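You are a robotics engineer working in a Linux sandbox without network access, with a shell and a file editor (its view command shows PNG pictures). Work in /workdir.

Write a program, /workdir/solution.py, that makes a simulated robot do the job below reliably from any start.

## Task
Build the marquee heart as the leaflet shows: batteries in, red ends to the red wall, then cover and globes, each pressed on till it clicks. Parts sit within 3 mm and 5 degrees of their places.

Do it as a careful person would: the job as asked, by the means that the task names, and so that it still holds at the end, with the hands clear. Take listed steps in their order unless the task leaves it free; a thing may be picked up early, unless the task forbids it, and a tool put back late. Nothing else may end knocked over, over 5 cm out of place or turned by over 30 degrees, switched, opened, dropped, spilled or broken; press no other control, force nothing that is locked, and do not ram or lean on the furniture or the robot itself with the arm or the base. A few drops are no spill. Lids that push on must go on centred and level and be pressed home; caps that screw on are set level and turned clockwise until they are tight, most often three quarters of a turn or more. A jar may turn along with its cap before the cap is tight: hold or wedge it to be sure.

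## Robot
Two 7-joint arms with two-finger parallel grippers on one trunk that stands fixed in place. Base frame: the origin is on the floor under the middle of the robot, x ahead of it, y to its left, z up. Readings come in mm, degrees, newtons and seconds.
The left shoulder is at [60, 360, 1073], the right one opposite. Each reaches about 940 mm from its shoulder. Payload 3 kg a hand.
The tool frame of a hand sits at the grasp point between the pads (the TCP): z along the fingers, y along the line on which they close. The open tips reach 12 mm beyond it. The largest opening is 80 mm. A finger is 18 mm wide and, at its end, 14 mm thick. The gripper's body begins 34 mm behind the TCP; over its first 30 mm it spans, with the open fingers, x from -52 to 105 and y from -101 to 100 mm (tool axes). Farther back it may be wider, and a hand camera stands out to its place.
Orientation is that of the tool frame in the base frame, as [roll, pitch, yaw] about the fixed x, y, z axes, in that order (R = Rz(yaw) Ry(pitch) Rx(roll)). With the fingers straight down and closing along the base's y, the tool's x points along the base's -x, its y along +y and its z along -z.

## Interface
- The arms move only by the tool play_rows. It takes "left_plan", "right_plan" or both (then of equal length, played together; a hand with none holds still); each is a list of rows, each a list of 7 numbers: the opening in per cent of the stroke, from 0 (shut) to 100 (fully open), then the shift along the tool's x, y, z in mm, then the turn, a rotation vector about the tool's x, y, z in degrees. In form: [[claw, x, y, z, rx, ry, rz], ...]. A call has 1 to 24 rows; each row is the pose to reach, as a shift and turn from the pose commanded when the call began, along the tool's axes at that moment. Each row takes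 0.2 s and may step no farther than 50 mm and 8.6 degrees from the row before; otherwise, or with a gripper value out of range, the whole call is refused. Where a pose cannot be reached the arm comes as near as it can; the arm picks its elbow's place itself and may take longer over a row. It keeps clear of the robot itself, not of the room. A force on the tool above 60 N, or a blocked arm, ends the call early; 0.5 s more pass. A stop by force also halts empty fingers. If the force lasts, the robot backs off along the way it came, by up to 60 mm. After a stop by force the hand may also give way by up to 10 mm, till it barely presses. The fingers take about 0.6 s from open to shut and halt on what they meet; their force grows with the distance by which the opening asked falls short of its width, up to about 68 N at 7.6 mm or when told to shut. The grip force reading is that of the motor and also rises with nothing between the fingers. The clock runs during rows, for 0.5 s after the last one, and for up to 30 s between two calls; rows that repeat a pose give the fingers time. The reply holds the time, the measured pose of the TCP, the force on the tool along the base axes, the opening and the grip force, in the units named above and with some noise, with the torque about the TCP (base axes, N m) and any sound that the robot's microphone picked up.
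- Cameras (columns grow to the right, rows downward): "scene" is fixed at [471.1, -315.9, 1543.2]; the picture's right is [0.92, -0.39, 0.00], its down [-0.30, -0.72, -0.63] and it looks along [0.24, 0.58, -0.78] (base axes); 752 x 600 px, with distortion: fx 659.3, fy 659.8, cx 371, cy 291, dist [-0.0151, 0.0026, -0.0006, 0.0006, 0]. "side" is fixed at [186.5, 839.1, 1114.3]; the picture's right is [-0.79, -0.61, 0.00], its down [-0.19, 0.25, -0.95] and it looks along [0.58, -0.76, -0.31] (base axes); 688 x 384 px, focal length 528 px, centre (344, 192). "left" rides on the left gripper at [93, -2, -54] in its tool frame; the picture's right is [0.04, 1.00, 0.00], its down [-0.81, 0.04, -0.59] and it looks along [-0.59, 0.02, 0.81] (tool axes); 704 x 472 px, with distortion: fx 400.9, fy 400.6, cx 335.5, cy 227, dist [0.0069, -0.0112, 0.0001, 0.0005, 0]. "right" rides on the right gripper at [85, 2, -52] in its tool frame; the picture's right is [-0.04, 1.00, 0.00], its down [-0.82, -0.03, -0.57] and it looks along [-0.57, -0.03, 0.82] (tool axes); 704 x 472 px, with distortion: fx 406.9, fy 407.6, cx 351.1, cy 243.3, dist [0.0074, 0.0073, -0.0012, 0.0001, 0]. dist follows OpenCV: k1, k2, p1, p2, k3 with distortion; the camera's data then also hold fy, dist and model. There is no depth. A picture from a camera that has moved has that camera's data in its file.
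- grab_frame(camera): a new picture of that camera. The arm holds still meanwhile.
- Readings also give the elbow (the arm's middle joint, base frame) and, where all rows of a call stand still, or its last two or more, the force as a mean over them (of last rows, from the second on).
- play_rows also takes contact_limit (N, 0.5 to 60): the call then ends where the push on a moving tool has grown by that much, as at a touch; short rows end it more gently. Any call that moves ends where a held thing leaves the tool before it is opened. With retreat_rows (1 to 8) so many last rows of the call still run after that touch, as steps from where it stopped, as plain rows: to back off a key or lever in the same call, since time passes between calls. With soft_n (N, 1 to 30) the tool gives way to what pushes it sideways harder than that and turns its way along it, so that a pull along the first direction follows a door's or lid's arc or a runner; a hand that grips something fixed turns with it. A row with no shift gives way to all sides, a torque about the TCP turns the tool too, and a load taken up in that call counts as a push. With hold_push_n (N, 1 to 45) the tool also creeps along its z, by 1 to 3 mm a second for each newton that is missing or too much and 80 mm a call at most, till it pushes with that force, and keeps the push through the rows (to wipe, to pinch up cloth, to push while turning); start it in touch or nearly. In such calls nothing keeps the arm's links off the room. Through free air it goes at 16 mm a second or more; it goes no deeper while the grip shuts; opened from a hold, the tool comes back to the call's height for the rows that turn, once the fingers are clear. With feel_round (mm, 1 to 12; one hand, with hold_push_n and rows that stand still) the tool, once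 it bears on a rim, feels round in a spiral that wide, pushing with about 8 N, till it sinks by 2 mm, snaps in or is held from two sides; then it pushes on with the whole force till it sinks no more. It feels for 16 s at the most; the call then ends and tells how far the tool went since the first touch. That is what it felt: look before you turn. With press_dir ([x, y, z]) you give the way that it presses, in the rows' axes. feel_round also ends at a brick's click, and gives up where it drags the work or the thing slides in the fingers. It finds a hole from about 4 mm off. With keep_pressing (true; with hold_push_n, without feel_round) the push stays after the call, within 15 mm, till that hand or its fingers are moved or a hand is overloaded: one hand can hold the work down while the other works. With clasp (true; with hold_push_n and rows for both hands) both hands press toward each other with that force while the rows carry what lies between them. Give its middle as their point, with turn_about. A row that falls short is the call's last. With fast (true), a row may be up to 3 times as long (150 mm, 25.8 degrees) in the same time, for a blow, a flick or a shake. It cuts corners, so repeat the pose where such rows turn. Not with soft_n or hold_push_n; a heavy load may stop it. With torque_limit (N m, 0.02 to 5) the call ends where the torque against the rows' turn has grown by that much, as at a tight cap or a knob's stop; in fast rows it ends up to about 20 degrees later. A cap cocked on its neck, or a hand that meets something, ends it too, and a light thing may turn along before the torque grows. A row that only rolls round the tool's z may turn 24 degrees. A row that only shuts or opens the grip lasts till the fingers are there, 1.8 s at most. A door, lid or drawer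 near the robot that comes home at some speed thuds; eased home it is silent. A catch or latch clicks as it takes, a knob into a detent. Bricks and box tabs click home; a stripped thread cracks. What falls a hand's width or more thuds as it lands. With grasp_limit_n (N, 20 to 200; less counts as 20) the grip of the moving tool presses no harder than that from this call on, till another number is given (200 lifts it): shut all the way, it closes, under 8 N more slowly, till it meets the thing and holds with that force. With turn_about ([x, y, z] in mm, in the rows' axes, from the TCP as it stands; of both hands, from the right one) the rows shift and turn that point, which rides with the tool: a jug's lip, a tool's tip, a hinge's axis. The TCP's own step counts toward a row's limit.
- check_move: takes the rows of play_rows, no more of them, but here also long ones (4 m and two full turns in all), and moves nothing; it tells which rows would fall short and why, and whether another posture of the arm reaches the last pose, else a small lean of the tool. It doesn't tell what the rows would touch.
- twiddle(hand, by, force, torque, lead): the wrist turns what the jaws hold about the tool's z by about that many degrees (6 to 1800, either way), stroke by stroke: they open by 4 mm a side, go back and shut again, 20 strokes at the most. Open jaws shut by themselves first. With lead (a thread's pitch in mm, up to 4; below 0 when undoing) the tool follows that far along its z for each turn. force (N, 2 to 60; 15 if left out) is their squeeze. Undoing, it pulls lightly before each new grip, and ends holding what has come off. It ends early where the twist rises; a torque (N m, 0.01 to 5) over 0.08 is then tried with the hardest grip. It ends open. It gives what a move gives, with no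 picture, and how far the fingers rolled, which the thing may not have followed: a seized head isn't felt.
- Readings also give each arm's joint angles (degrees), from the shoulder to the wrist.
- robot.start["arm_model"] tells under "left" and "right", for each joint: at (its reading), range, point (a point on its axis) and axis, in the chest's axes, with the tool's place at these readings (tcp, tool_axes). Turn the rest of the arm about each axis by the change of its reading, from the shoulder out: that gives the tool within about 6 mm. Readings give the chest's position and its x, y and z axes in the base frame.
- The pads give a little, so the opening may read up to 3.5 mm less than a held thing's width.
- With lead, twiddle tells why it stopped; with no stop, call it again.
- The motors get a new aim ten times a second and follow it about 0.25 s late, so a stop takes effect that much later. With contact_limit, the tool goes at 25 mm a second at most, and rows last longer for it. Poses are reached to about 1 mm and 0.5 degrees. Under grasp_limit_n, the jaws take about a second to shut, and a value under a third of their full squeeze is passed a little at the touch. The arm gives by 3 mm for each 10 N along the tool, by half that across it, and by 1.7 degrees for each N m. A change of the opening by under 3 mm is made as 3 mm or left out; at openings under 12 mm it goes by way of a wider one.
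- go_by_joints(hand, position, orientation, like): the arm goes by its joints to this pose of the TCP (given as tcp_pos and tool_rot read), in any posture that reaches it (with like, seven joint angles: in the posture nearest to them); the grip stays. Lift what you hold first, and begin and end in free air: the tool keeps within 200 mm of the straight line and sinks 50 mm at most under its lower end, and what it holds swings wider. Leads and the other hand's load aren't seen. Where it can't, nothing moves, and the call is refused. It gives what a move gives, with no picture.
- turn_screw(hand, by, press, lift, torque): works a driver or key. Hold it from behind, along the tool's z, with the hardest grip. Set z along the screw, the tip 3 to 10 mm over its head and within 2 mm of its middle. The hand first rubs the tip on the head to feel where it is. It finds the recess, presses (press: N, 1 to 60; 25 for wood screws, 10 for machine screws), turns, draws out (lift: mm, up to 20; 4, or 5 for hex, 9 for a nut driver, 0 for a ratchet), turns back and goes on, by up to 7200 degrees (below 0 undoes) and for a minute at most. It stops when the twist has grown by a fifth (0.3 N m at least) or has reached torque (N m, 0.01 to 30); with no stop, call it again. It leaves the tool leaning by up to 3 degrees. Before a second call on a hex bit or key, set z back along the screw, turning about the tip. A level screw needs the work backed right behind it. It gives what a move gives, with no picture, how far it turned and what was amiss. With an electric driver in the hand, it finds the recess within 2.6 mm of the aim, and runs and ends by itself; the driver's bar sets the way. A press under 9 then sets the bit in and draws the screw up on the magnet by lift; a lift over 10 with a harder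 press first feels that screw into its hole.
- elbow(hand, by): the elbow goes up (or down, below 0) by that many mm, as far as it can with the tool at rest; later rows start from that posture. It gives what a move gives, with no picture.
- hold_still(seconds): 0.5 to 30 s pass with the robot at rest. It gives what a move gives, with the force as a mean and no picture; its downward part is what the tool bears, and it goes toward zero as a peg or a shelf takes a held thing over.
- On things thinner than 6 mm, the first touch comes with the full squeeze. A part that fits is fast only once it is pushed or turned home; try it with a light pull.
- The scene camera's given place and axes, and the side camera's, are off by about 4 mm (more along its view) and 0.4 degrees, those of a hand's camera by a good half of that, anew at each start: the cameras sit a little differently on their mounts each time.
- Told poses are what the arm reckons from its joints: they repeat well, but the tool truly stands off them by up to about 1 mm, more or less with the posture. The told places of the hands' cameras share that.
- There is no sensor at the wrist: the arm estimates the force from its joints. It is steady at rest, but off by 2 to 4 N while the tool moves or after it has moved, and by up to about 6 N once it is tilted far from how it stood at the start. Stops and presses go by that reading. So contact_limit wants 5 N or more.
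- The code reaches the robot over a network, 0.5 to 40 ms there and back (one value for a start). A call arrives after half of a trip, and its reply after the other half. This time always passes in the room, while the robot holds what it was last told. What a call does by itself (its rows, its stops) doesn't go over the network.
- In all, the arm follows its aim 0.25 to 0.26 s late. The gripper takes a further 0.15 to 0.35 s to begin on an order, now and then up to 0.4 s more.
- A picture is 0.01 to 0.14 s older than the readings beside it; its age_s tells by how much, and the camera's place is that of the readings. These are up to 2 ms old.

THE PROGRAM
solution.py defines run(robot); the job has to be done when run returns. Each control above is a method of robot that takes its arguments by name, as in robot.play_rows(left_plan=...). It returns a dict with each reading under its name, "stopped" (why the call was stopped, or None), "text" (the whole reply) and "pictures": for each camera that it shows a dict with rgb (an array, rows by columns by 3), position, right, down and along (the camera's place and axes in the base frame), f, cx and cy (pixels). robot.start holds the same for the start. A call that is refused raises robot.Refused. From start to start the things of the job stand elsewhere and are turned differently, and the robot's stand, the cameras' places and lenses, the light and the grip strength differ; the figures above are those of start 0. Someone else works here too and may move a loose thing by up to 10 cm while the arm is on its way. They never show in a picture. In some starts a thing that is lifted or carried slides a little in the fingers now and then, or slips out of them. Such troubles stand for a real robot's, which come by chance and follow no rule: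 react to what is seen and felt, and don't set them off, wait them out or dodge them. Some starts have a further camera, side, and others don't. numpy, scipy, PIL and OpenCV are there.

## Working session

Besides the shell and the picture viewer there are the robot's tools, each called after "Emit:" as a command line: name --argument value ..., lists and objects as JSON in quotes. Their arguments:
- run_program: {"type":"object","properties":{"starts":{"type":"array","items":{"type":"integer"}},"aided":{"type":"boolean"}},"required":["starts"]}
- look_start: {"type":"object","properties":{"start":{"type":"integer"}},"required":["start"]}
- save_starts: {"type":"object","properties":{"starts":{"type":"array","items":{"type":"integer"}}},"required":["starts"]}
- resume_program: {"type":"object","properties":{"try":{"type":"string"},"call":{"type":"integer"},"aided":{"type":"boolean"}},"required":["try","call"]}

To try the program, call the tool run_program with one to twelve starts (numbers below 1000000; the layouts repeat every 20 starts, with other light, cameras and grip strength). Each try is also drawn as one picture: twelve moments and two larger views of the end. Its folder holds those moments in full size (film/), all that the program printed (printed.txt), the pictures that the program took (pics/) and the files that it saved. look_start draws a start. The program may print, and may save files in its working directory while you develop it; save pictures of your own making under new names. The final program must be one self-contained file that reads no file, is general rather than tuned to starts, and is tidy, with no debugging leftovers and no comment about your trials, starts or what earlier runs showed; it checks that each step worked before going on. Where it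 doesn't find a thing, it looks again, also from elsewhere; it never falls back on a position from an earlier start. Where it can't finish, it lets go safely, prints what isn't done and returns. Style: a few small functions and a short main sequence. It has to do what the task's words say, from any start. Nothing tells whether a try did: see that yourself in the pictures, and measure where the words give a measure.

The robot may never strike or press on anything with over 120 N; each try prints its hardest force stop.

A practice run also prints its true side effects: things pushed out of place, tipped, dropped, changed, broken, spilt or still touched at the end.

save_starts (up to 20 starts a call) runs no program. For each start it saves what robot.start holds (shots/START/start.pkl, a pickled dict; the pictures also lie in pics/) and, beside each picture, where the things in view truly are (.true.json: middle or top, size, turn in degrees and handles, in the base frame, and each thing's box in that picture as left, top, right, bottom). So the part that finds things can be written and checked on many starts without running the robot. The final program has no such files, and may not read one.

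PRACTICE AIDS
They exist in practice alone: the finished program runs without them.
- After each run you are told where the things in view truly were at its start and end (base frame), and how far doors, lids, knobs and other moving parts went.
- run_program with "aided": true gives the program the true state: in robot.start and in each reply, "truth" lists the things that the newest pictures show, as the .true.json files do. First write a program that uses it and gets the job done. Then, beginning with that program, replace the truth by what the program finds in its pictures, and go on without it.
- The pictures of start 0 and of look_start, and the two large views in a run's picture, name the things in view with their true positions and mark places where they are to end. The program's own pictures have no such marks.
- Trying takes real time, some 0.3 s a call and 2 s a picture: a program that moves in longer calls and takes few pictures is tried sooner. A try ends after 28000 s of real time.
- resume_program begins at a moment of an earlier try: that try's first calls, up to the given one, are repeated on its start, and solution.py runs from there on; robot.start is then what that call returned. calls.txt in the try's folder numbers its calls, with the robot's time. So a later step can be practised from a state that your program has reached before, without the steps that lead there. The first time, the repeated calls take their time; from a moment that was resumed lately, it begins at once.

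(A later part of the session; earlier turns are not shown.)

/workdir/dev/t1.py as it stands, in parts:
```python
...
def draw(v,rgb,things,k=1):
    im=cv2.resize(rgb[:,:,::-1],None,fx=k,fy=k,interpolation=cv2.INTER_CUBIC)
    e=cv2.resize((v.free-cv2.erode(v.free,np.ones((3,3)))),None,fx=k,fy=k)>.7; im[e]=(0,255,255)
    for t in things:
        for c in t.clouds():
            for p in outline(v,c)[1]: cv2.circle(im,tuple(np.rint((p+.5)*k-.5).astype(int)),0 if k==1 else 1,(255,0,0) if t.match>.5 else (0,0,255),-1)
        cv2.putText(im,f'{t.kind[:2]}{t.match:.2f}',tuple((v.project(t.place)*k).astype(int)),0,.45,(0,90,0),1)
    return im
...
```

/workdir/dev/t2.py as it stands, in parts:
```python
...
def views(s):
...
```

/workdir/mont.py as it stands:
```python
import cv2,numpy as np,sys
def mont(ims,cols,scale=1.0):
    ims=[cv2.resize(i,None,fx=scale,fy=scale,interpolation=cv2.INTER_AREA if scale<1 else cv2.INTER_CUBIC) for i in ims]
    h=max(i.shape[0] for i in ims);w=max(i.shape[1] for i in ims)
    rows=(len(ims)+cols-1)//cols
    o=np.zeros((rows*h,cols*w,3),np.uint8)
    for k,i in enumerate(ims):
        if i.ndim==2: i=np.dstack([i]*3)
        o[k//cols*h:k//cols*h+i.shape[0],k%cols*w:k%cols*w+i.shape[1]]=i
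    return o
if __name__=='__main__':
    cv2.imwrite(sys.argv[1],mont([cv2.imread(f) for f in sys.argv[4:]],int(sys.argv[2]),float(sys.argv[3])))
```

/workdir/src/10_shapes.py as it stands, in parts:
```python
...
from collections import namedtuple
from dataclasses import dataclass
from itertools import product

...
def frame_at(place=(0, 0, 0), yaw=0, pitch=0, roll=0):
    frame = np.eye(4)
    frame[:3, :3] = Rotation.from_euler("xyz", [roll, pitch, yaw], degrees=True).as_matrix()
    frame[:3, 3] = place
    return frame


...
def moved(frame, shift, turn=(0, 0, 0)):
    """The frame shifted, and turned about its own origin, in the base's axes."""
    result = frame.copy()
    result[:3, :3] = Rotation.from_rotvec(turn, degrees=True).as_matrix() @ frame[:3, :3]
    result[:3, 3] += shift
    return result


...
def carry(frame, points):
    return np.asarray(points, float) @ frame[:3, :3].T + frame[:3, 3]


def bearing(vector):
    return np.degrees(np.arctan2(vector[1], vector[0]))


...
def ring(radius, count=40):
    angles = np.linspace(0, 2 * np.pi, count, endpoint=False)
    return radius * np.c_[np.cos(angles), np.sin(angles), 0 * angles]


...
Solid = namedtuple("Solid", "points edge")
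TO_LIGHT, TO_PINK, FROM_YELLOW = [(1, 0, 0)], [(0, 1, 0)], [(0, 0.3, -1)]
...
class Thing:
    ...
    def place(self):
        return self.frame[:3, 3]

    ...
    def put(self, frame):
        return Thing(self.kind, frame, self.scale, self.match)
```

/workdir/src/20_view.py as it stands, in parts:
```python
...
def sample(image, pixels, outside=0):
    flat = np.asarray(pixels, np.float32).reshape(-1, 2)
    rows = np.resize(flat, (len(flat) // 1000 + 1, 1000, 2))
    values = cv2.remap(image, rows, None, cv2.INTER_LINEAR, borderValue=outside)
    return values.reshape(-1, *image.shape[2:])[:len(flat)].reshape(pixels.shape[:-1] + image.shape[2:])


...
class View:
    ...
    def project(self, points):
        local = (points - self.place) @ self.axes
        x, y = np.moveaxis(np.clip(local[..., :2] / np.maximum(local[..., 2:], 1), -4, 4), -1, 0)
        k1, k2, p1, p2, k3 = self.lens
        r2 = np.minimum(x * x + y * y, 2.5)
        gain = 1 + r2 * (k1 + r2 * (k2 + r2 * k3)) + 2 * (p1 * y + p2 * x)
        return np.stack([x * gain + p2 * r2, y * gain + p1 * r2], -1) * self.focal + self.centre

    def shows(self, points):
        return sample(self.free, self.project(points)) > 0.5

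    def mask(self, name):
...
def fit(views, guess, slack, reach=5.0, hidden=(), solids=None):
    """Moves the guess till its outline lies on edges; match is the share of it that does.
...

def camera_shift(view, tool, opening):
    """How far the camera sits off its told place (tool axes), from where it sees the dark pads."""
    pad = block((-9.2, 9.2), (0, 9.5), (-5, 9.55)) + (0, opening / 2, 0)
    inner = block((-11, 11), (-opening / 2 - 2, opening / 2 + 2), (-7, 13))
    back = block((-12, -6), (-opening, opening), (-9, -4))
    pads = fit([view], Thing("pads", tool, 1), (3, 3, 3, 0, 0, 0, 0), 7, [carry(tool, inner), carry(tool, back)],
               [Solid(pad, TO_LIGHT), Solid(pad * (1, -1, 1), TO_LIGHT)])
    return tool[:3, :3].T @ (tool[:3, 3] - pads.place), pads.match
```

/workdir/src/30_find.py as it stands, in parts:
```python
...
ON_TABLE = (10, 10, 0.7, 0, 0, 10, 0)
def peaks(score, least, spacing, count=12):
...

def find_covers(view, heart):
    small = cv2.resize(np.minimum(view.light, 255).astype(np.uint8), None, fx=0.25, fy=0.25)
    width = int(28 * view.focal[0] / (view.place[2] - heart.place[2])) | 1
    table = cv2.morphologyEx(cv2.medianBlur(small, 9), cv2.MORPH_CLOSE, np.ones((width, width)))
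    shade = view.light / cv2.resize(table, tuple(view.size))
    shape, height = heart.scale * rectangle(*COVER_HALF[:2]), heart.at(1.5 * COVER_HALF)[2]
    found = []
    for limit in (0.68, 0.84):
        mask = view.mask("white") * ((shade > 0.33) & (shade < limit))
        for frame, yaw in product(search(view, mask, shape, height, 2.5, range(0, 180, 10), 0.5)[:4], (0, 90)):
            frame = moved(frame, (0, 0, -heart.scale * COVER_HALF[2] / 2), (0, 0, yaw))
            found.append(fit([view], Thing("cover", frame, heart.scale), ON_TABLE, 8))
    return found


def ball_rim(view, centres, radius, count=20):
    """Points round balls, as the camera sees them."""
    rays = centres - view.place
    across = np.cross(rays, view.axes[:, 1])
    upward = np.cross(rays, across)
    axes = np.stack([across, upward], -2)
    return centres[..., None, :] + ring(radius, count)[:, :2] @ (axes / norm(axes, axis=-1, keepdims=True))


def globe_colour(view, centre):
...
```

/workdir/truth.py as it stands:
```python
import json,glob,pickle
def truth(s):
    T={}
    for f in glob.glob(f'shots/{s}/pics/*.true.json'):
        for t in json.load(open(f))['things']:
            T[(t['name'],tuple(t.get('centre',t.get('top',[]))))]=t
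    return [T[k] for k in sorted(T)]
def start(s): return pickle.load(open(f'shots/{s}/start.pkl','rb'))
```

View /workdir/tmp/a.png

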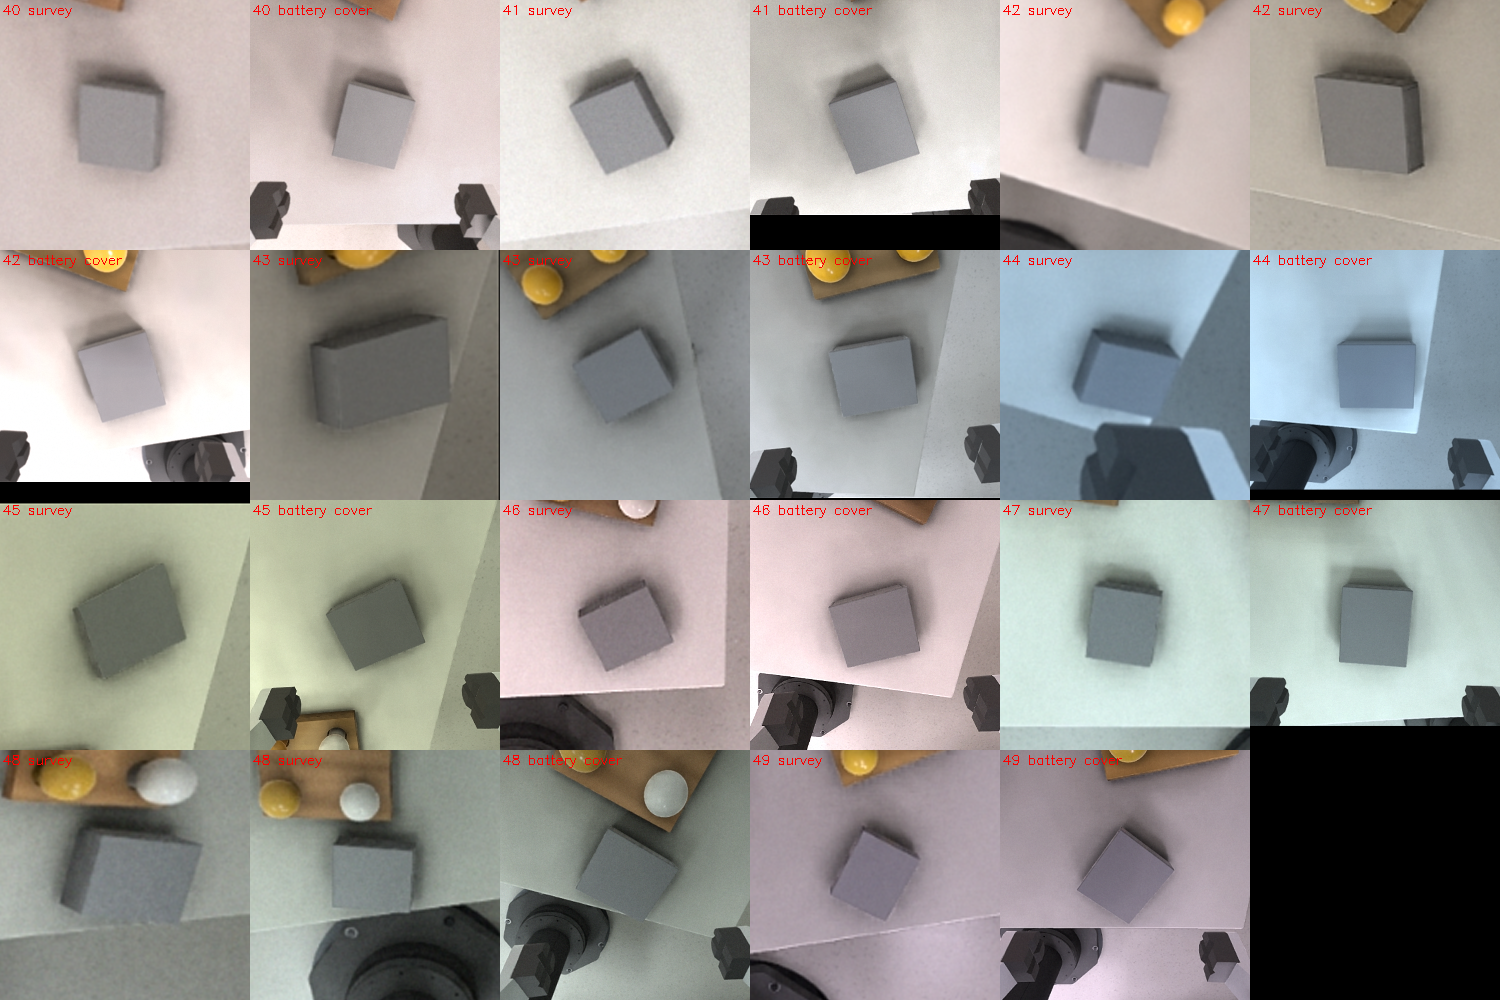

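```bash
cd /workdir && python3 - <<'E'
import re
s=open('src/30_find.py').read()
a=s.index('def find_covers'); b=s.index('def ball_rim')
s=s[:a]+'''def find_covers(view, heart):
    """The cover is as grey as the table, so it is known by four edges round a plain top."""
    grid = view.grid(heart.at(2 * COVER_HALF)[2], 1.5)
    pixels = view.project(grid)
    top = cv2.GaussianBlur(sample(np.log(view.light) + 2 * view.yellow, pixels), (0, 0), 1)
    slope = cv2.Sobel(top, -1, 1, 0) + 1j * cv2.Sobel(top, -1, 0, 1)
    edges = slope ** 2 / (abs(slope) ** 2 + 0.12 ** 2) * sample(view.free, pixels)
    plain = sample(view.mask("white") * view.free, pixels) * (1 - abs(edges))
    yaws, scores = range(0, 180, 6), []
    for yaw in yaws:
        spin = np.exp(-1j * np.radians(yaw))
        local = (np.arange(-32, 33) + 1j * np.arange(-32, 33)[:, None]) * 1.5 * spin / heart.scale
        x, y = abs(local.real) - COVER_HALF[0], abs(local.imag) - COVER_HALF[1]
        sides, inside = np.exp(-x * x / 5) * (y < -2) - np.exp(-y * y / 5) * (x < -2), np.maximum(x, y) < -4
        scores.append(np.maximum(cv2.filter2D((edges * spin ** 2).real, -1, sides / abs(sides).sum()), 0)
                      * cv2.filter2D(plain, -1, inside / inside.sum()))
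    best = np.argmax(scores, 0)
    frames = [frame_at(grid[index] - (0, 0, heart.scale * COVER_HALF[2]), yaws[best[index]] + turn)
              for index in peaks(np.max(scores, 0), 0.35, 25, 4) for turn in (0, 90)]
    global DBG; DBG=[(grid[i],np.max(scores,0)[i]) for i in peaks(np.max(scores, 0), 0.2, 25, 4)]
    return [fit([view], Thing("cover", frame, heart.scale), ON_TABLE, 4) for frame in frames]


'''+s[b:]
open('src/30_find.py','w').write(s)
E
cat > dev/t3.py <<'E'
import sys; sys.path.insert(0,'.'); sys.path.insert(0,'dev')
from t2 import *
import t1
for s in range(40,50):
    for l,v,heart,C in views(s):
        c=np.array(C['centre'],float); t0=time.time(); F=find_covers(v,heart); dt=time.time()-t0
        vis=v.shows(ring(36)+c+[0,0,11]).mean()
        good=[t for t in F if norm(t.place[:2]-c[:2])<12]; bad=[t for t in F if t not in good]
        gs=[round(float(x),2) for p,x in t1.DBG if norm(p[:2]-c[:2])<12]; bs=[round(float(x),2) for p,x in t1.DBG if norm(p[:2]-c[:2])>=12]
        if vis>.6 or bad: print(s,l['tag'][:9],f'{dt:.1f} vis {vis:.1f}',gs,[(round(float(t.match),2),int((bearing(t.frame[:,0])-C['yaw']+90)%180-90)) for t in good],'| bad',bs[:1],[round(float(t.match),2) for t in bad])
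E
python3 dev/t3.py
```

```text
40 survey 1.0 vis 1.0 [0.57] [(0.84, 0), (0.75, 89)] | bad [0.29] []
40 battery c 0.2 vis 1.0 [0.69] [(0.97, 0), (0.41, -89)] | bad [0.25] []
41 survey 1.0 vis 1.0 [0.71] [(0.87, 0), (0.52, 89)] | bad [0.36] [0.5, 0.47]
41 survey 0.9 vis 0.0 [] [] | bad [0.47] [0.44, 0.47]
41 battery c 0.2 vis 1.0 [0.73] [(0.79, 0), (0.32, 89)] | bad [0.27] []
41 far 1.0 vis 0.7 [0.42] [(0.97, 0), (0.37, -89)] | bad [0.43] [0.58, 0.45, 0.37, 0.44]
41 globe hol 0.2 vis 0.0 [] [] | bad [0.37] [0.12, 0.15]
42 survey 1.0 vis 1.0 [0.73] [(0.71, 0), (0.46, -88)] | bad [0.36] [0.26, 0.14]
42 survey 0.9 vis 1.0 [0.75] [(0.98, 0), (0.4, -89)] | bad [0.34] []
42 far 0.9 vis 0.8 [0.5] [(0.38, 88), (0.71, 1)] | bad [0.3] []
42 battery c 0.4 vis 1.0 [0.64] [(0.75, 0), (0.41, -89)] | bad [0.38] [0.23, 0.01, 0.15, 0.19]
42 far 1.0 vis 1.0 [0.62] [(0.75, 0), (0.46, -88)] | bad [0.29] []
43 survey 0.9 vis 1.0 [0.61] [(0.76, 0), (0.42, -80)] | bad [0.39] [0.33, 0.16]
43 survey 0.9 vis 1.0 [0.57] [(0.75, 0), (0.46, 86)] | bad [0.42] [0.43, 0.4, 0.4, 0.33]
43 far 0.9 vis 0.8 [0.41] [(0.77, 0), (0.51, -82)] | bad [0.39] [0.33, 0.18]
43 far 0.9 vis 1.0 [0.5] [(0.84, 0), (0.52, -88)] | bad [0.34] []
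43 battery c 0.2 vis 1.0 [0.66] [(0.95, 0), (0.6, -89)] | bad [0.33] []
44 survey 0.9 vis 0.0 [] [] | bad [0.38] [0.33, 0.23, 0.3, 0.29]
44 survey 0.9 vis 0.7 [0.36] [(0.82, 0), (0.53, 89)] | bad [0.38] [0.34, 0.35]
44 far 1.0 vis 0.0 [] [] | bad [0.38] [0.34, 0.33, 0.26, 0.2]
44 battery r 0.2 vis 0.0 [] [] | bad [0.37] [0.18, 0.21]
44 far 0.9 vis 0.0 [] [] | bad [0.41] [0.27, 0.25, 0.29, 0.26]
44 battery c 0.2 vis 1.0 [0.7] [(0.75, 0), (0.58, 89)] | bad [0.39] [0.24, 0.28, 0.36, 0.38, 0.27, 0.27]
44 globe hol 0.2 vis 0.0 [] [] | bad [0.39] [0.28, 0.24]
44 heart 0.4 vis 0.0 [] [] | bad [0.36] [0.17, 0.14]
45 survey 0.9 vis 1.0 [0.58] [(0.7, 0), (0.48, 89)] | bad [0.39] [0.33, 0.32, 0.33, 0.33]
45 far 1.0 vis 0.8 [0.56] [(0.81, 0), (0.57, -89)] | bad [0.33] []
45 far 0.9 vis 0.3 [] [] | bad [0.37] [0.28, 0.17]
45 battery c 0.2 vis 1.0 [0.63] [(0.62, 0), (0.43, -89)] | bad [0.4] [0.24, 0.09]
46 survey 0.9 vis 0.0 [] [] | bad [0.38] [0.29, 0.18, 0.48, 0.51]
46 survey 0.8 vis 1.0 [0.65] [(0.81, 0), (0.48, -89)] | bad [0.31] []
46 far 1.0 vis 0.5 [] [] | bad [0.39] [0.34, 0.3, 0.32, 0.32]
46 battery c 0.2 vis 1.0 [0.69] [(0.95, 0), (0.63, -89)] | bad [0.27] []
46 heart 0.5 vis 0.0 [] [] | bad [0.47] [0.21, 0.3]
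47 survey 0.9 vis 1.0 [0.69] [(0.8, 0), (0.57, -89)] | bad [0.35] []
47 survey 0.8 vis 0.0 [] [] | bad [0.41] [0.49, 0.47]
47 battery c 0.2 vis 1.0 [0.75] [(0.97, 0), (0.24, -81)] | bad [0.28] []
47 far 0.9 vis 0.8 [0.54] [(0.89, 0), (0.64, 88)] | bad [0.31] []
48 survey 1.0 vis 1.0 [0.6] [(0.87, 0), (0.54, 89)] | bad [0.35] [0.34, 0.28]
48 survey 0.9 vis 1.0 [0.59] [(0.84, 0), (0.57, 87)] | bad [0.42] [0.49, 0.37]
48 far 1.0 vis 0.2 [] [] | bad [0.36] [0.46, 0.38]
48 far 1.0 vis 0.8 [0.45] [(0.81, 0), (0.54, 89)] | bad [0.4] [0.55, 0.49, 0.31, 0.25]
48 battery c 0.2 vis 1.0 [0.59] [(0.95, 0), (0.56, 89)] | bad [0.41] [0.32, 0.21]
48 globe hol 0.2 vis 0.8 [0.45] [(0.93, 0), (0.47, -89)] | bad [0.24] []
49 survey 1.0 vis 1.0 [0.61] [(0.83, 0), (0.52, -89)] | bad [0.36] [0.33, 0.13]
49 far 0.9 vis 1.0 [0.73] [(0.91, 0), (0.4, -80)] | bad [0.32] []
49 far 1.0 vis 0.3 [] [] | bad [0.35] [0.43, 0.49]
49 battery c 0.2 vis 1.0 [0.61] [(0.88, 0), (0.33, -81)] | bad [0.28] []
49 globe hol 0.2 vis 0.9 [0.64] [(0.88, 0), (0.42, -80)] | bad [0.37] [0.42, 0.21]
```

```bash
cd /workdir && cat > dev/t4.py <<'E'
import sys; sys.path.insert(0,'.'); sys.path.insert(0,'dev')
from t2 import *
ims=[]
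for s in (45,44,42,41,40,48):
    for l,v,heart,C in views(s):
        if l['tag']!='battery cover': continue
        F=max(find_covers(v,heart),key=lambda t:t.match); im=draw(v,l['pic']['rgb'],[F],3); x,y=(v.project(F.place)*3).astype(int)
        G=fit([v],F,(10,10,10,0,0,10,0),3)
        print(s,F.place-C['centre'],F.match,G.place-C['centre'],G.match,C['size'],heart.scale*COVER_HALF*2)
        ims.append(im[max(y-240,0):y+240,x-240:x+240])
cv2.imwrite('tmp/a.png',mont(ims,3))
E
python3 dev/t4.py
```

```text
45 [ 2.6  0.8 -0.5] 0.6150442477876106 [ 2.6  0.8 -1. ] 0.6150442477876106 [65.0, 57.0, 23.0] [64.7 56.6 22.8]
44 [ 1.  -1.4 -0.3] 0.7456140350877193 [ 0.9 -1.4 -0.8] 0.7280701754385965 [63.0, 55.0, 22.0] [62.8 54.9 22.2]
42 [ 0.9  1.2 -0.9] 0.7476190476190476 [ 0.7  1.3 -1.4] 0.84688995215311 [65.0, 57.0, 23.0] [64.7 56.6 22.8]
41 [ 0.5  0.3 -0. ] 0.788546255506608 [ 0.4  0.3 -0.2] 0.827433628318584 [65.0, 57.0, 23.0] [65.  56.8 22.9]
40 [-0.3  2.  -1. ] 0.9731182795698925 [-0.6  2.  -1.5] 0.9783783783783784 [63.0, 55.0, 22.0] [63.1 55.1 22.2]
48 [ 0.7 -0.4  0.4] 0.9523809523809523 [ 0.8 -0.4  0.4] 0.943127962085308 [66.0, 57.0, 23.0] [65.4 57.2 23.1]
```

View /workdir/tmp/a.png

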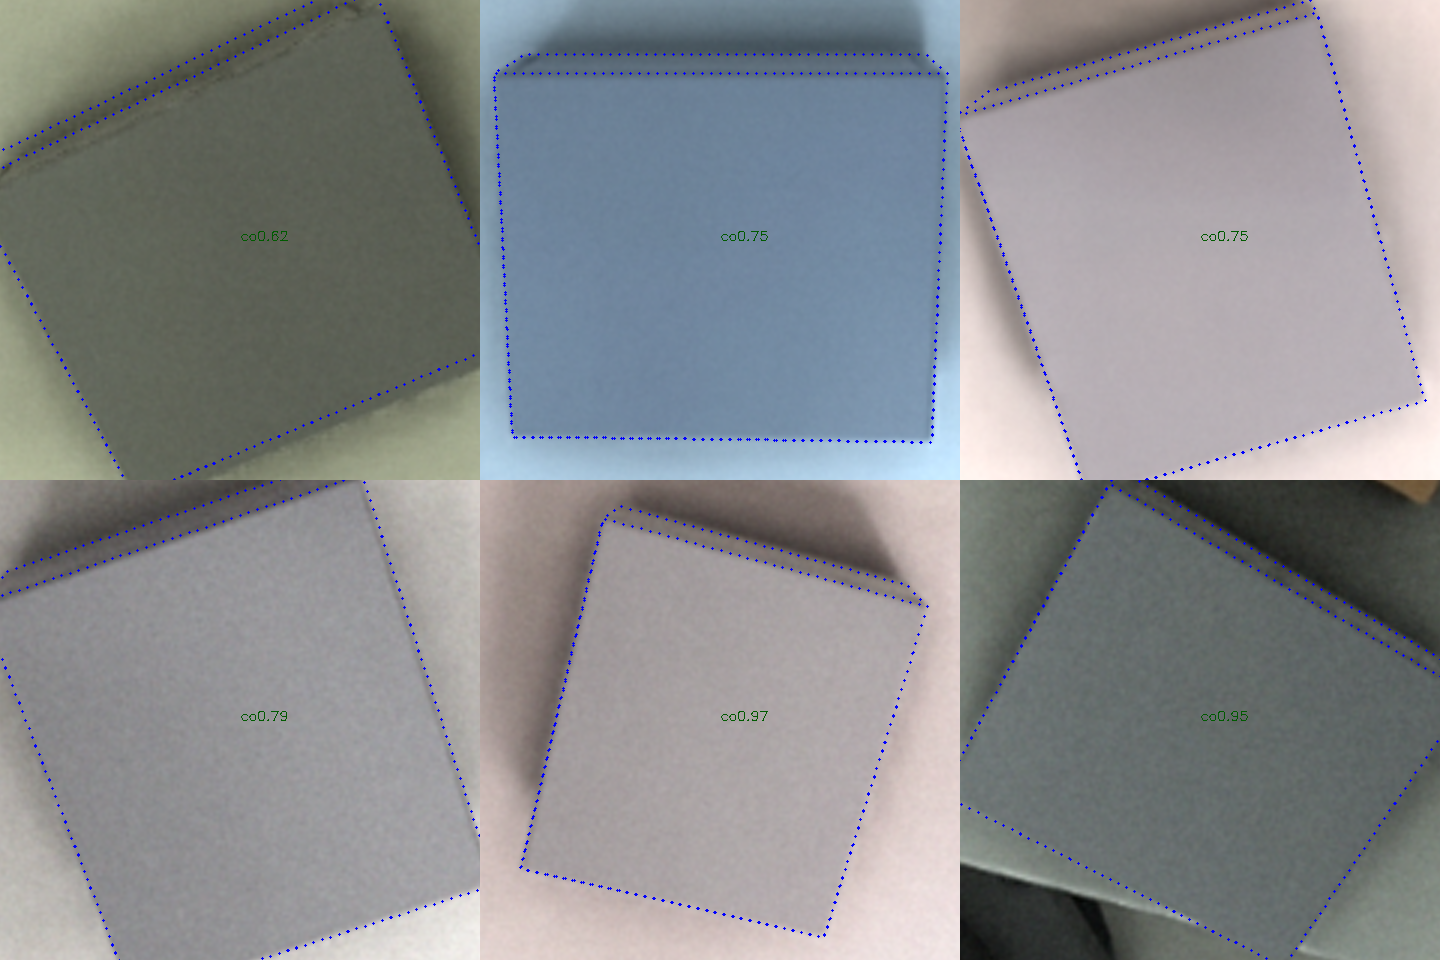

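```bash
cd /workdir && cat > dev/t5.py <<'E'
import sys; sys.path.insert(0,'.'); sys.path.insert(0,'dev')
from t1 import *
np.set_printoptions(precision=0)
for s in range(20):
    T=truth(s)+truth(s+20)
    if s==8: T+=[t for l in pickle.load(open('runs/005_start48/log.pkl','rb')) for t in l['truth']]
    H=[t for t in T if t['name']=='marquee heart'][0]; sc=H['size'][0]/265
    heart=Thing('heart',frame_at(np.array(H['centre'])-[0,0,12.75*sc],H['yaw']),sc)
    d=lambda p:'%d/%d'%tuple(round(norm(np.array(p[:2])-(60,y))/10) for y in (360,-360))
    P=lambda n:' '.join(d(c) for c in {tuple(t['centre'][:2]) for t in T if t['name']==n})
    S=heart.at(SOCKETS)
    print(s,int(H['yaw']),'box',d(heart.place),'B',P('battery'),'C',P('battery cover'),'| W',' '.join(d(p) for p in S[::2]),'<',P('white globe'),'| G',' '.join(d(p) for p in S[1::2]),'<',P('gold globe'))
E
python3 dev/t5.py
```

```text
0 -27 box 73/86 B 73/66 77/69 C 60/98 | W 72/79 83/94 74/91 63/85 < 73/112 83/79 80/81 71/106 | G 78/86 81/96 69/91 67/81 < 76/109 88/85 78/114 84/86
1 -31 box 71/83 B 68/57 71/61 C 53/93 | W 69/75 82/90 72/88 61/82 < 86/78 77/73 81/79 72/107 | G 76/82 79/93 67/89 65/78 < 81/72 74/105 69/99 66/101Traceback (most recent call last):
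  File "/workdir/dev/t5.py", line 7, in <module>
    H=[t for t in T if t['name']=='marquee heart'][0]; sc=H['size'][0]/265
      ~~~~~~~~~~~~~~~~~~~~~~~~~~~~~~~~~~~~~~~~~~~~^^^
IndexError: list index out of range
```

```bash
cd /workdir && python3 - <<'E'
s=open('dev/t5.py').read()
s=s.replace("if s==8: T+=[t for l in pickle.load(open('runs/005_start48/log.pkl','rb')) for t in l['truth']]","if s<10: T+=[t for l in pickle.load(open(f'runs/005_start4{s}/log.pkl','rb')) for t in l['truth']]\n    if not any(t['name']=='marquee heart' for t in T): print(s,'?'); continue")
open('dev/t5.py','w').write(s)
E
python3 dev/t5.py | tail -18
```

```text
2 -93 box 90/71 B 110/73 110/75 C 67/73 | W 84/63 99/72 95/77 87/77 < 100/64 84/87 79/85 101/59 | G 92/67 101/78 94/81 85/70 < 77/80 105/65 96/58 83/82
3 -48 box 71/79 B 61/91 57/89 C 83/67 | W 68/71 82/84 74/85 63/81 < 89/82 94/83 69/101 68/104 | G 75/77 81/89 70/87 65/75 < 91/77 75/106 74/109 86/76
4 -55 box 83/63 B 65/68 69/69 C 92/44 | W 82/55 94/70 85/68 74/63 < 84/84 79/79 80/86 75/80 | G 88/62 91/73 79/69 77/58 < 101/58 104/64 96/57 99/63
5 -153 box 80/74 B 59/77 63/78 C 101/71 | W 73/74 78/64 85/75 89/85 < 74/94 90/60 86/54 77/89 | G 75/68 85/69 91/82 81/80 < 81/55 80/95 72/88 86/61
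6 -100 box 78/80 B 60/82 64/84 C 82/56 | W 70/74 84/76 84/85 79/89 < 80/100 94/74 91/66 80/100 75/92 | G 77/74 88/83 85/91 74/81 < 74/96 88/69 81/97 96/71
7 -110 box 75/86 B 73/58 73/61 C 57/88 | W 67/81 79/80 81/90 79/96 < 76/102 90/78 92/75 87/70 | G 72/80 84/87 84/96 72/89 < 70/98 76/107 70/103 84/73
8 -127 box 68/82 B 54/90 58/93 C 71/58 | W 61/80 69/73 74/84 76/93 < 79/72 82/70 77/64 68/94 | G 64/76 75/79 79/91 68/87 < 74/67 67/98 73/103 74/99
9 -100 box 75/75 B 62/87 58/85 C 85/59 | W 67/69 81/71 80/79 75/84 < 97/71 77/99 94/75 71/96 | G 74/69 85/78 81/85 70/76 < 70/91 91/69 76/95 99/77
10 -96 box 80/76 B 78/56 82/58 C 64/85 | W 73/69 88/75 86/82 80/85 < 90/66 96/72 94/65 74/86 | G 80/71 91/81 86/87 75/77 < 73/90 79/95 80/91 99/71
11 -75 box 77/67 B 66/82 63/83 C 88/53 | W 72/59 87/69 81/72 71/72 < 82/87 80/90 74/85 100/71 | G 80/63 87/75 78/76 71/65 < 99/65 76/82 104/71 95/65
12 -101 box 75/72 B 84/60 82/56 82/56 C 56/79 | W 67/66 83/69 81/77 75/82 < 80/100 99/77 77/92 82/97 | G 75/66 86/76 82/83 71/74 < 91/70 96/71 94/76 74/94
13 -99 box 78/77 B 55/74 55/74 59/77 C 74/51 | W 70/71 84/74 83/82 78/86 < 73/91 84/56 87/62 67/88 | G 77/71 88/81 84/87 73/78 < 74/96 68/93 89/56 92/62 92/62
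14 -54 box 75/74 B 58/83 54/80 C 76/59 | W 72/67 85/79 77/80 67/77 < 90/71 75/93 86/66 67/89 | G 78/73 84/84 73/82 69/71 < 72/95 90/65 94/71 71/88
15 -147 box 72/79 B 63/90 63/90 59/88 59/88 C 77/53 | W 65/79 70/68 77/79 81/89 < 89/71 72/98 72/98 79/98 92/69 | G 66/73 77/73 83/86 73/84 < 79/102 79/102 87/64 73/93 83/66
16 -51 box 75/70 B 58/79 61/83 C 81/51 | W 73/62 86/76 77/75 66/71 < 69/90 94/71 76/93 71/87 | G 80/68 84/79 72/77 69/66 < 99/71 103/77 74/95 99/77
17 -115 box 90/75 B 86/53 86/53 83/49 C 68/77 68/77 | W 82/68 96/71 96/79 92/84 < 94/57 82/86 82/91 100/62 100/62 82/91 | G 88/69 100/78 98/86 86/76 < 76/82 76/87 92/61 98/66 76/87
18 -146 box 82/67 B 69/74 66/71 C 91/49 | W 74/65 83/58 88/69 89/78 < 105/68 85/88 108/67 100/63 | G 78/61 89/64 92/76 81/72 < 81/79 103/61 87/85 79/82
19 -129 box 84/80 B 62/77 66/79 C 89/62 | W 76/76 86/72 90/83 90/91 < 84/92 96/70 79/87 99/68 | G 80/73 92/79 94/90 82/83 < 104/73 102/76 82/95 76/89
```

```bash
cd /workdir && python3 - <<'E'
s=open('src/30_find.py').read()
s=s.replace('''    global DBG; DBG=[(grid[i],np.max(scores,0)[i]) for i in peaks(np.max(scores, 0), 0.2, 25, 4)]
    return [fit([view], Thing("cover", frame, heart.scale), ON_TABLE, 4) for frame in frames]''','''    return [best_fit([view], Thing("cover", frame, heart.scale), ON_TABLE, 3) for frame in frames]''')
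s+='''

FINDERS = {"battery": find_batteries, "cover": find_covers, "white": find_globes, "gold": find_globes}
LEAST_MATCH = {"battery": 0.55, "cover": 0.62, "white": 0.78, "gold": 0.6}


def distinct(things):
    """The best match of each group of things that lie at one place."""
    kept = []
    for thing in sorted(things, key=lambda thing: -thing.match):
        if thing.match > LEAST_MATCH[thing.kind] and all(norm((thing.place - other.place)[:2]) > 12 for other in kept):
            kept.append(thing)
    return kept


'''
open('src/30_find.py','w').write(s)
s=open('src/20_view.py').read()
s=s.replace('''def camera_shift(''','''def best_fit(views, guess, slack, reach, hidden=(), solids=None):
    """The best of five fits that begin a little apart."""
    return max((fit(views, guess.put(moved(guess.frame, step)), slack, reach, hidden, solids)
                for step in [0, *ring(0.7 * reach, 4)]), key=lambda thing: thing.match)


def camera_shift(''')
s=s.replace('''    pads = fit([view], Thing("pads", tool, 1), (3, 3, 3, 0, 0, 0, 0), 7, [carry(tool, inner), carry(tool, back)],
               [Solid(pad, TO_LIGHT), Solid(pad * (1, -1, 1), TO_LIGHT)])''','''    pads = Thing("pads", tool, 1)
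    for reach in (7, 3):
        pads = best_fit([view], pads, (3, 3, 3, 0, 0, 0, 0), reach, [carry(tool, inner), carry(tool, back)],
                        [Solid(pad, TO_LIGHT), Solid(pad * (1, -1, 1), TO_LIGHT)])''')
s=s.replace('''    def shows(self''','''    def within(self, frame):
        """The same view for points given in that frame."""
        view = copy(self)
        view.axes, view.place = frame[:3, :3].T @ self.axes, carry(inv(frame), self.place)
        return view

    def shows(self''')
open('src/20_view.py','w').write(s)
s=open('src/10_shapes.py').read()
s=s.replace("from dataclasses","from copy import copy\nfrom dataclasses").replace("import product","import permutations, product")
open('src/10_shapes.py','w').write(s)
E
python3 dev/t1.py pads; cat runs/004_start4/printed.txt | grep -n -i "snap" | head; grep -n "" runs/004_start4/printed.txt | sed -n 40,75p | cut -c1-200
```

```text
[-0.07  0.28  0.06  0.89] [1.8  1.44 2.09 0.07] [0.63 0.75 0.76 0.78 0.78 0.78 0.79 0.79 0.8  0.8 ]
40 left [ 0.98  1.49 -1.56  0.88] [0.59 0.35 0.51 0.1 ]
40 right [ 1.24 -2.3  -4.32  0.83] [0.22 0.53 0.3  0.13]
41 left [0.87 1.09 0.88 0.96] [0.5  0.2  0.26 0.02]
41 right [ 1.5   0.79 -0.51  0.83] [0.51 0.2  0.67 0.18]
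42 left [ 3.54  3.65 -8.58  0.96] [3.2  1.67 2.06 0.2 ]
42 right [-3.1   1.16 -2.48  0.83] [0.43 0.27 0.31 0.05]
43 left [ 0.63  0.   -1.25  0.88] [0.72 0.23 0.49 0.08]
43 right [-0.4   0.03  1.94  0.95] [0.08 0.8  0.36 0.01]
44 left [ 0.1  -0.81 -0.54  0.79] [0.37 0.68 0.37 0.1 ]
44 right [-2.01  1.07  2.64  0.87] [0.29 0.44 0.41 0.02]
45 left [0.72 1.39 0.3  0.95] [0.27 0.79 0.58 0.15]
45 right [ 0.52  2.53 -5.11  0.84] [0.46 0.25 0.33 0.11]
46 left [ 1.77 -0.77 -0.93  0.81] [0.5  0.36 0.27 0.01]
46 right [-3.78 -3.29  0.58  0.79] [0.31 0.37 0.73 0.07]
47 left [ 0.01  0.27 -0.48  0.87] [3.8  4.63 3.15 0.12]
47 right [-3.98 -0.54  1.96  0.89] [0.29 0.55 0.29 0.08]
48 left [-0.55  0.63 -2.28  0.87] [0.48 0.28 0.41 0.05]
48 right [ 2.36 -0.1  -0.57  0.94] [0.36 0.55 0.28 0.1 ]
49 left [-0.12  1.88 -1.72  0.89] [0.79 0.4  0.4  0.13]
49 right [ 4.68  1.06 -3.94  0.91] [0.29 0.46 0.49 0.06]
19:dn t 28.8 [ 660.1 -212.1  761. ] [-179.9    0.1  -54.2] F [0.7 1.3 7.6] w 12.2 35.7  {'heard': 'snap'}
46:dn t 63.4 [ 681.8 -196.2  760.6] [-179.9   -0.1  -54.6] F [-0.8 -0.8 10.9] w 12.2 35.9  {'heard': 'snap'}
40:dn t 56.6 [ 680.7 -196.3  766.8] [179.9   0.  -54.6] F [-1.8 -0.5  3.7] w 12.2 35.7  
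41:dn t 57.8 [ 680.6 -196.3  766.3] [-180.     0.   -54.6] F [-2.5  0.4  6. ] w 12.2 36.6  
42:dn t 58.9 [ 681.  -196.4  765.9] [-180.    -0.1  -54.6] F [-3.   0.7  8.6] w 12.2 36.2  
43:dn t 60.0 [ 681.5 -196.3  764.7] [-179.9   -0.1  -54.6] F [-0.7 -1.1 10.5] w 12.2 36.4  
44:dn t 61.1 [ 681.5 -196.3  764.7] [-179.9   -0.1  -54.6] F [-1.8 -1.4 12.5] w 12.2 36.2  
45:dn t 62.3 [ 681.9 -196.1  764.6] [-179.8   -0.2  -54.6] F [-2.9 -2.5 15.9] w 12.2 35.5  
46:dn t 63.4 [ 681.8 -196.2  760.6] [-179.9   -0.1  -54.6] F [-0.8 -0.8 10.9] w 12.2 35.9  {'heard': 'snap'}
47:dn t 64.5 [ 681.8 -196.2  760.6] [-179.9    0.   -54.6] F [-1.8 -2.4 13.3] w 12.2 36.1  
48:[([683.0, -197.0, 752.0], -55.0, 5), ([660.0, -213.0, 752.0], -54.0, 8)]
49:open t 66.6 [ 681.3 -196.6  760.6] [179.9   0.  -54.6] F [-1.1 -0.6  1.5] w 17.3 0.5  
50: t 67.5 [ 679.9 -197.1  789. ] [-179.9   -0.1  -54.1] F [-2.4  0.2 -5. ] w 17.3 0.1  
51:[([679.0, -199.0, 775.0], -54.0, 29), ([657.0, -215.0, 782.0], -54.0, 22)]
52: t 70.3 [ 682.  -196.3  774.7] [-179.9   -0.1  -54.1] F [-1.  -0.7  0.5] w 0.0 25.1  
53:press t 72.8 [ 687.  -194.4  769.6] [-178.8   -0.4  -54.2] F [-5.5  0.2 39.5] w 0.0 26.1  
54:[([680.0, -197.0, 752.0], -54.0, 38), ([657.0, -213.0, 752.0], -54.0, 8)]
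55: t 78.5 [ 483.3 -454.3  810.2] [-179.8    0.2  -99.3] F [-1.5 -0.5 -0.1] w 79.6 0.1  
56: t 80.2 [ 484.  -454.1  751.8] [-179.9    0.2  -99.3] F [-0.8 -0.8  1.2] w 79.6 0.0  
57:shut t 81.8 [ 483.9 -454.1  752.1] [-179.9    0.2  -99.3] F [-0.7 -1.8  1.7] w 54.1 36.4  
58:[([485.0, -454.0, 742.0], 81.0, 0)]
59: t 86.0 [ 669.8 -204.7  811.9] [179.8   0.  -54.3] F [ 0.5 -0.2 -1. ] w 54.1 36.1  
60:[([670.0, -205.0, 802.0], 126.0, 0)]
61: t 87.6 [ 670.2 -205.   780.9] [179.9  -0.1 -54.8] F [-1.1  0.3  2.4] w 54.1 36.0  
62:dn t 88.7 [ 670.  -204.8  778.5] [179.9  -0.1 -54.8] F [-0.5 -2.1  1.6] w 54.1 36.8  
63:dn t 89.8 [ 670.1 -205.   777.4] [179.9   0.  -54.8] F [ 0.8 -0.9  3.1] w 54.1 36.2  
64:dn t 91.0 [ 670.4 -204.9  777.2] [-179.9    0.1  -54.7] F [-0.1 -0.2  6.1] w 54.1 35.9  
65:dn t 92.1 [ 671.5 -204.   777. ] [-179.9    0.1  -54.7] F [-1.2 -0.7  8.1] w 54.1 35.8  
66:dn t 93.2 [ 671.8 -204.2  777. ] [-179.9    0.   -54.8] F [-3.5 -2.5 11.9] w 54.1 35.8  
67:dn t 94.4 [ 671.8 -203.9  777. ] [-179.9   -0.1  -54.7] F [-2.2 -0.8 16.1] w 54.1 35.9  
68:dn t 95.5 [ 672.1 -204.2  776.9] [-179.9   -0.2  -54.8] F [-3.2 -1.2 19.6] w 54.1 35.8  
69:dn t 96.6 [ 672.8 -204.1  777.1] [-179.9   -0.3  -54.8] F [-3.9 -1.6 23. ] w 54.1 35.6  
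70:dn t 97.8 [ 673.1 -204.   777.1] [-179.8   -0.4  -54.8] F [-4.4 -3.  26.8] w 54.1 35.5  
71:dn t 98.9 [ 673.8 -203.6  777. ] [-179.8   -0.4  -54.8] F [-1.8  0.4 29.7] w 54.1 36.6  
72:dn t 100.0 [ 674.1 -203.4  777. ] [-179.7   -0.5  -54.8] F [-4.5 -0.8 35.8] w 54.1 35.7  
73:[([674.0, -203.0, 767.0], 125.0, 0)]
74:[([675.0, -210.0, 761.0], 128.0, 17)]
75: t 106.1 [ 689.1 -407.7  811.9] [-179.6  -28.1    9.4] F [-0.7  1.2  1.9] w 44.2 0.0  
```

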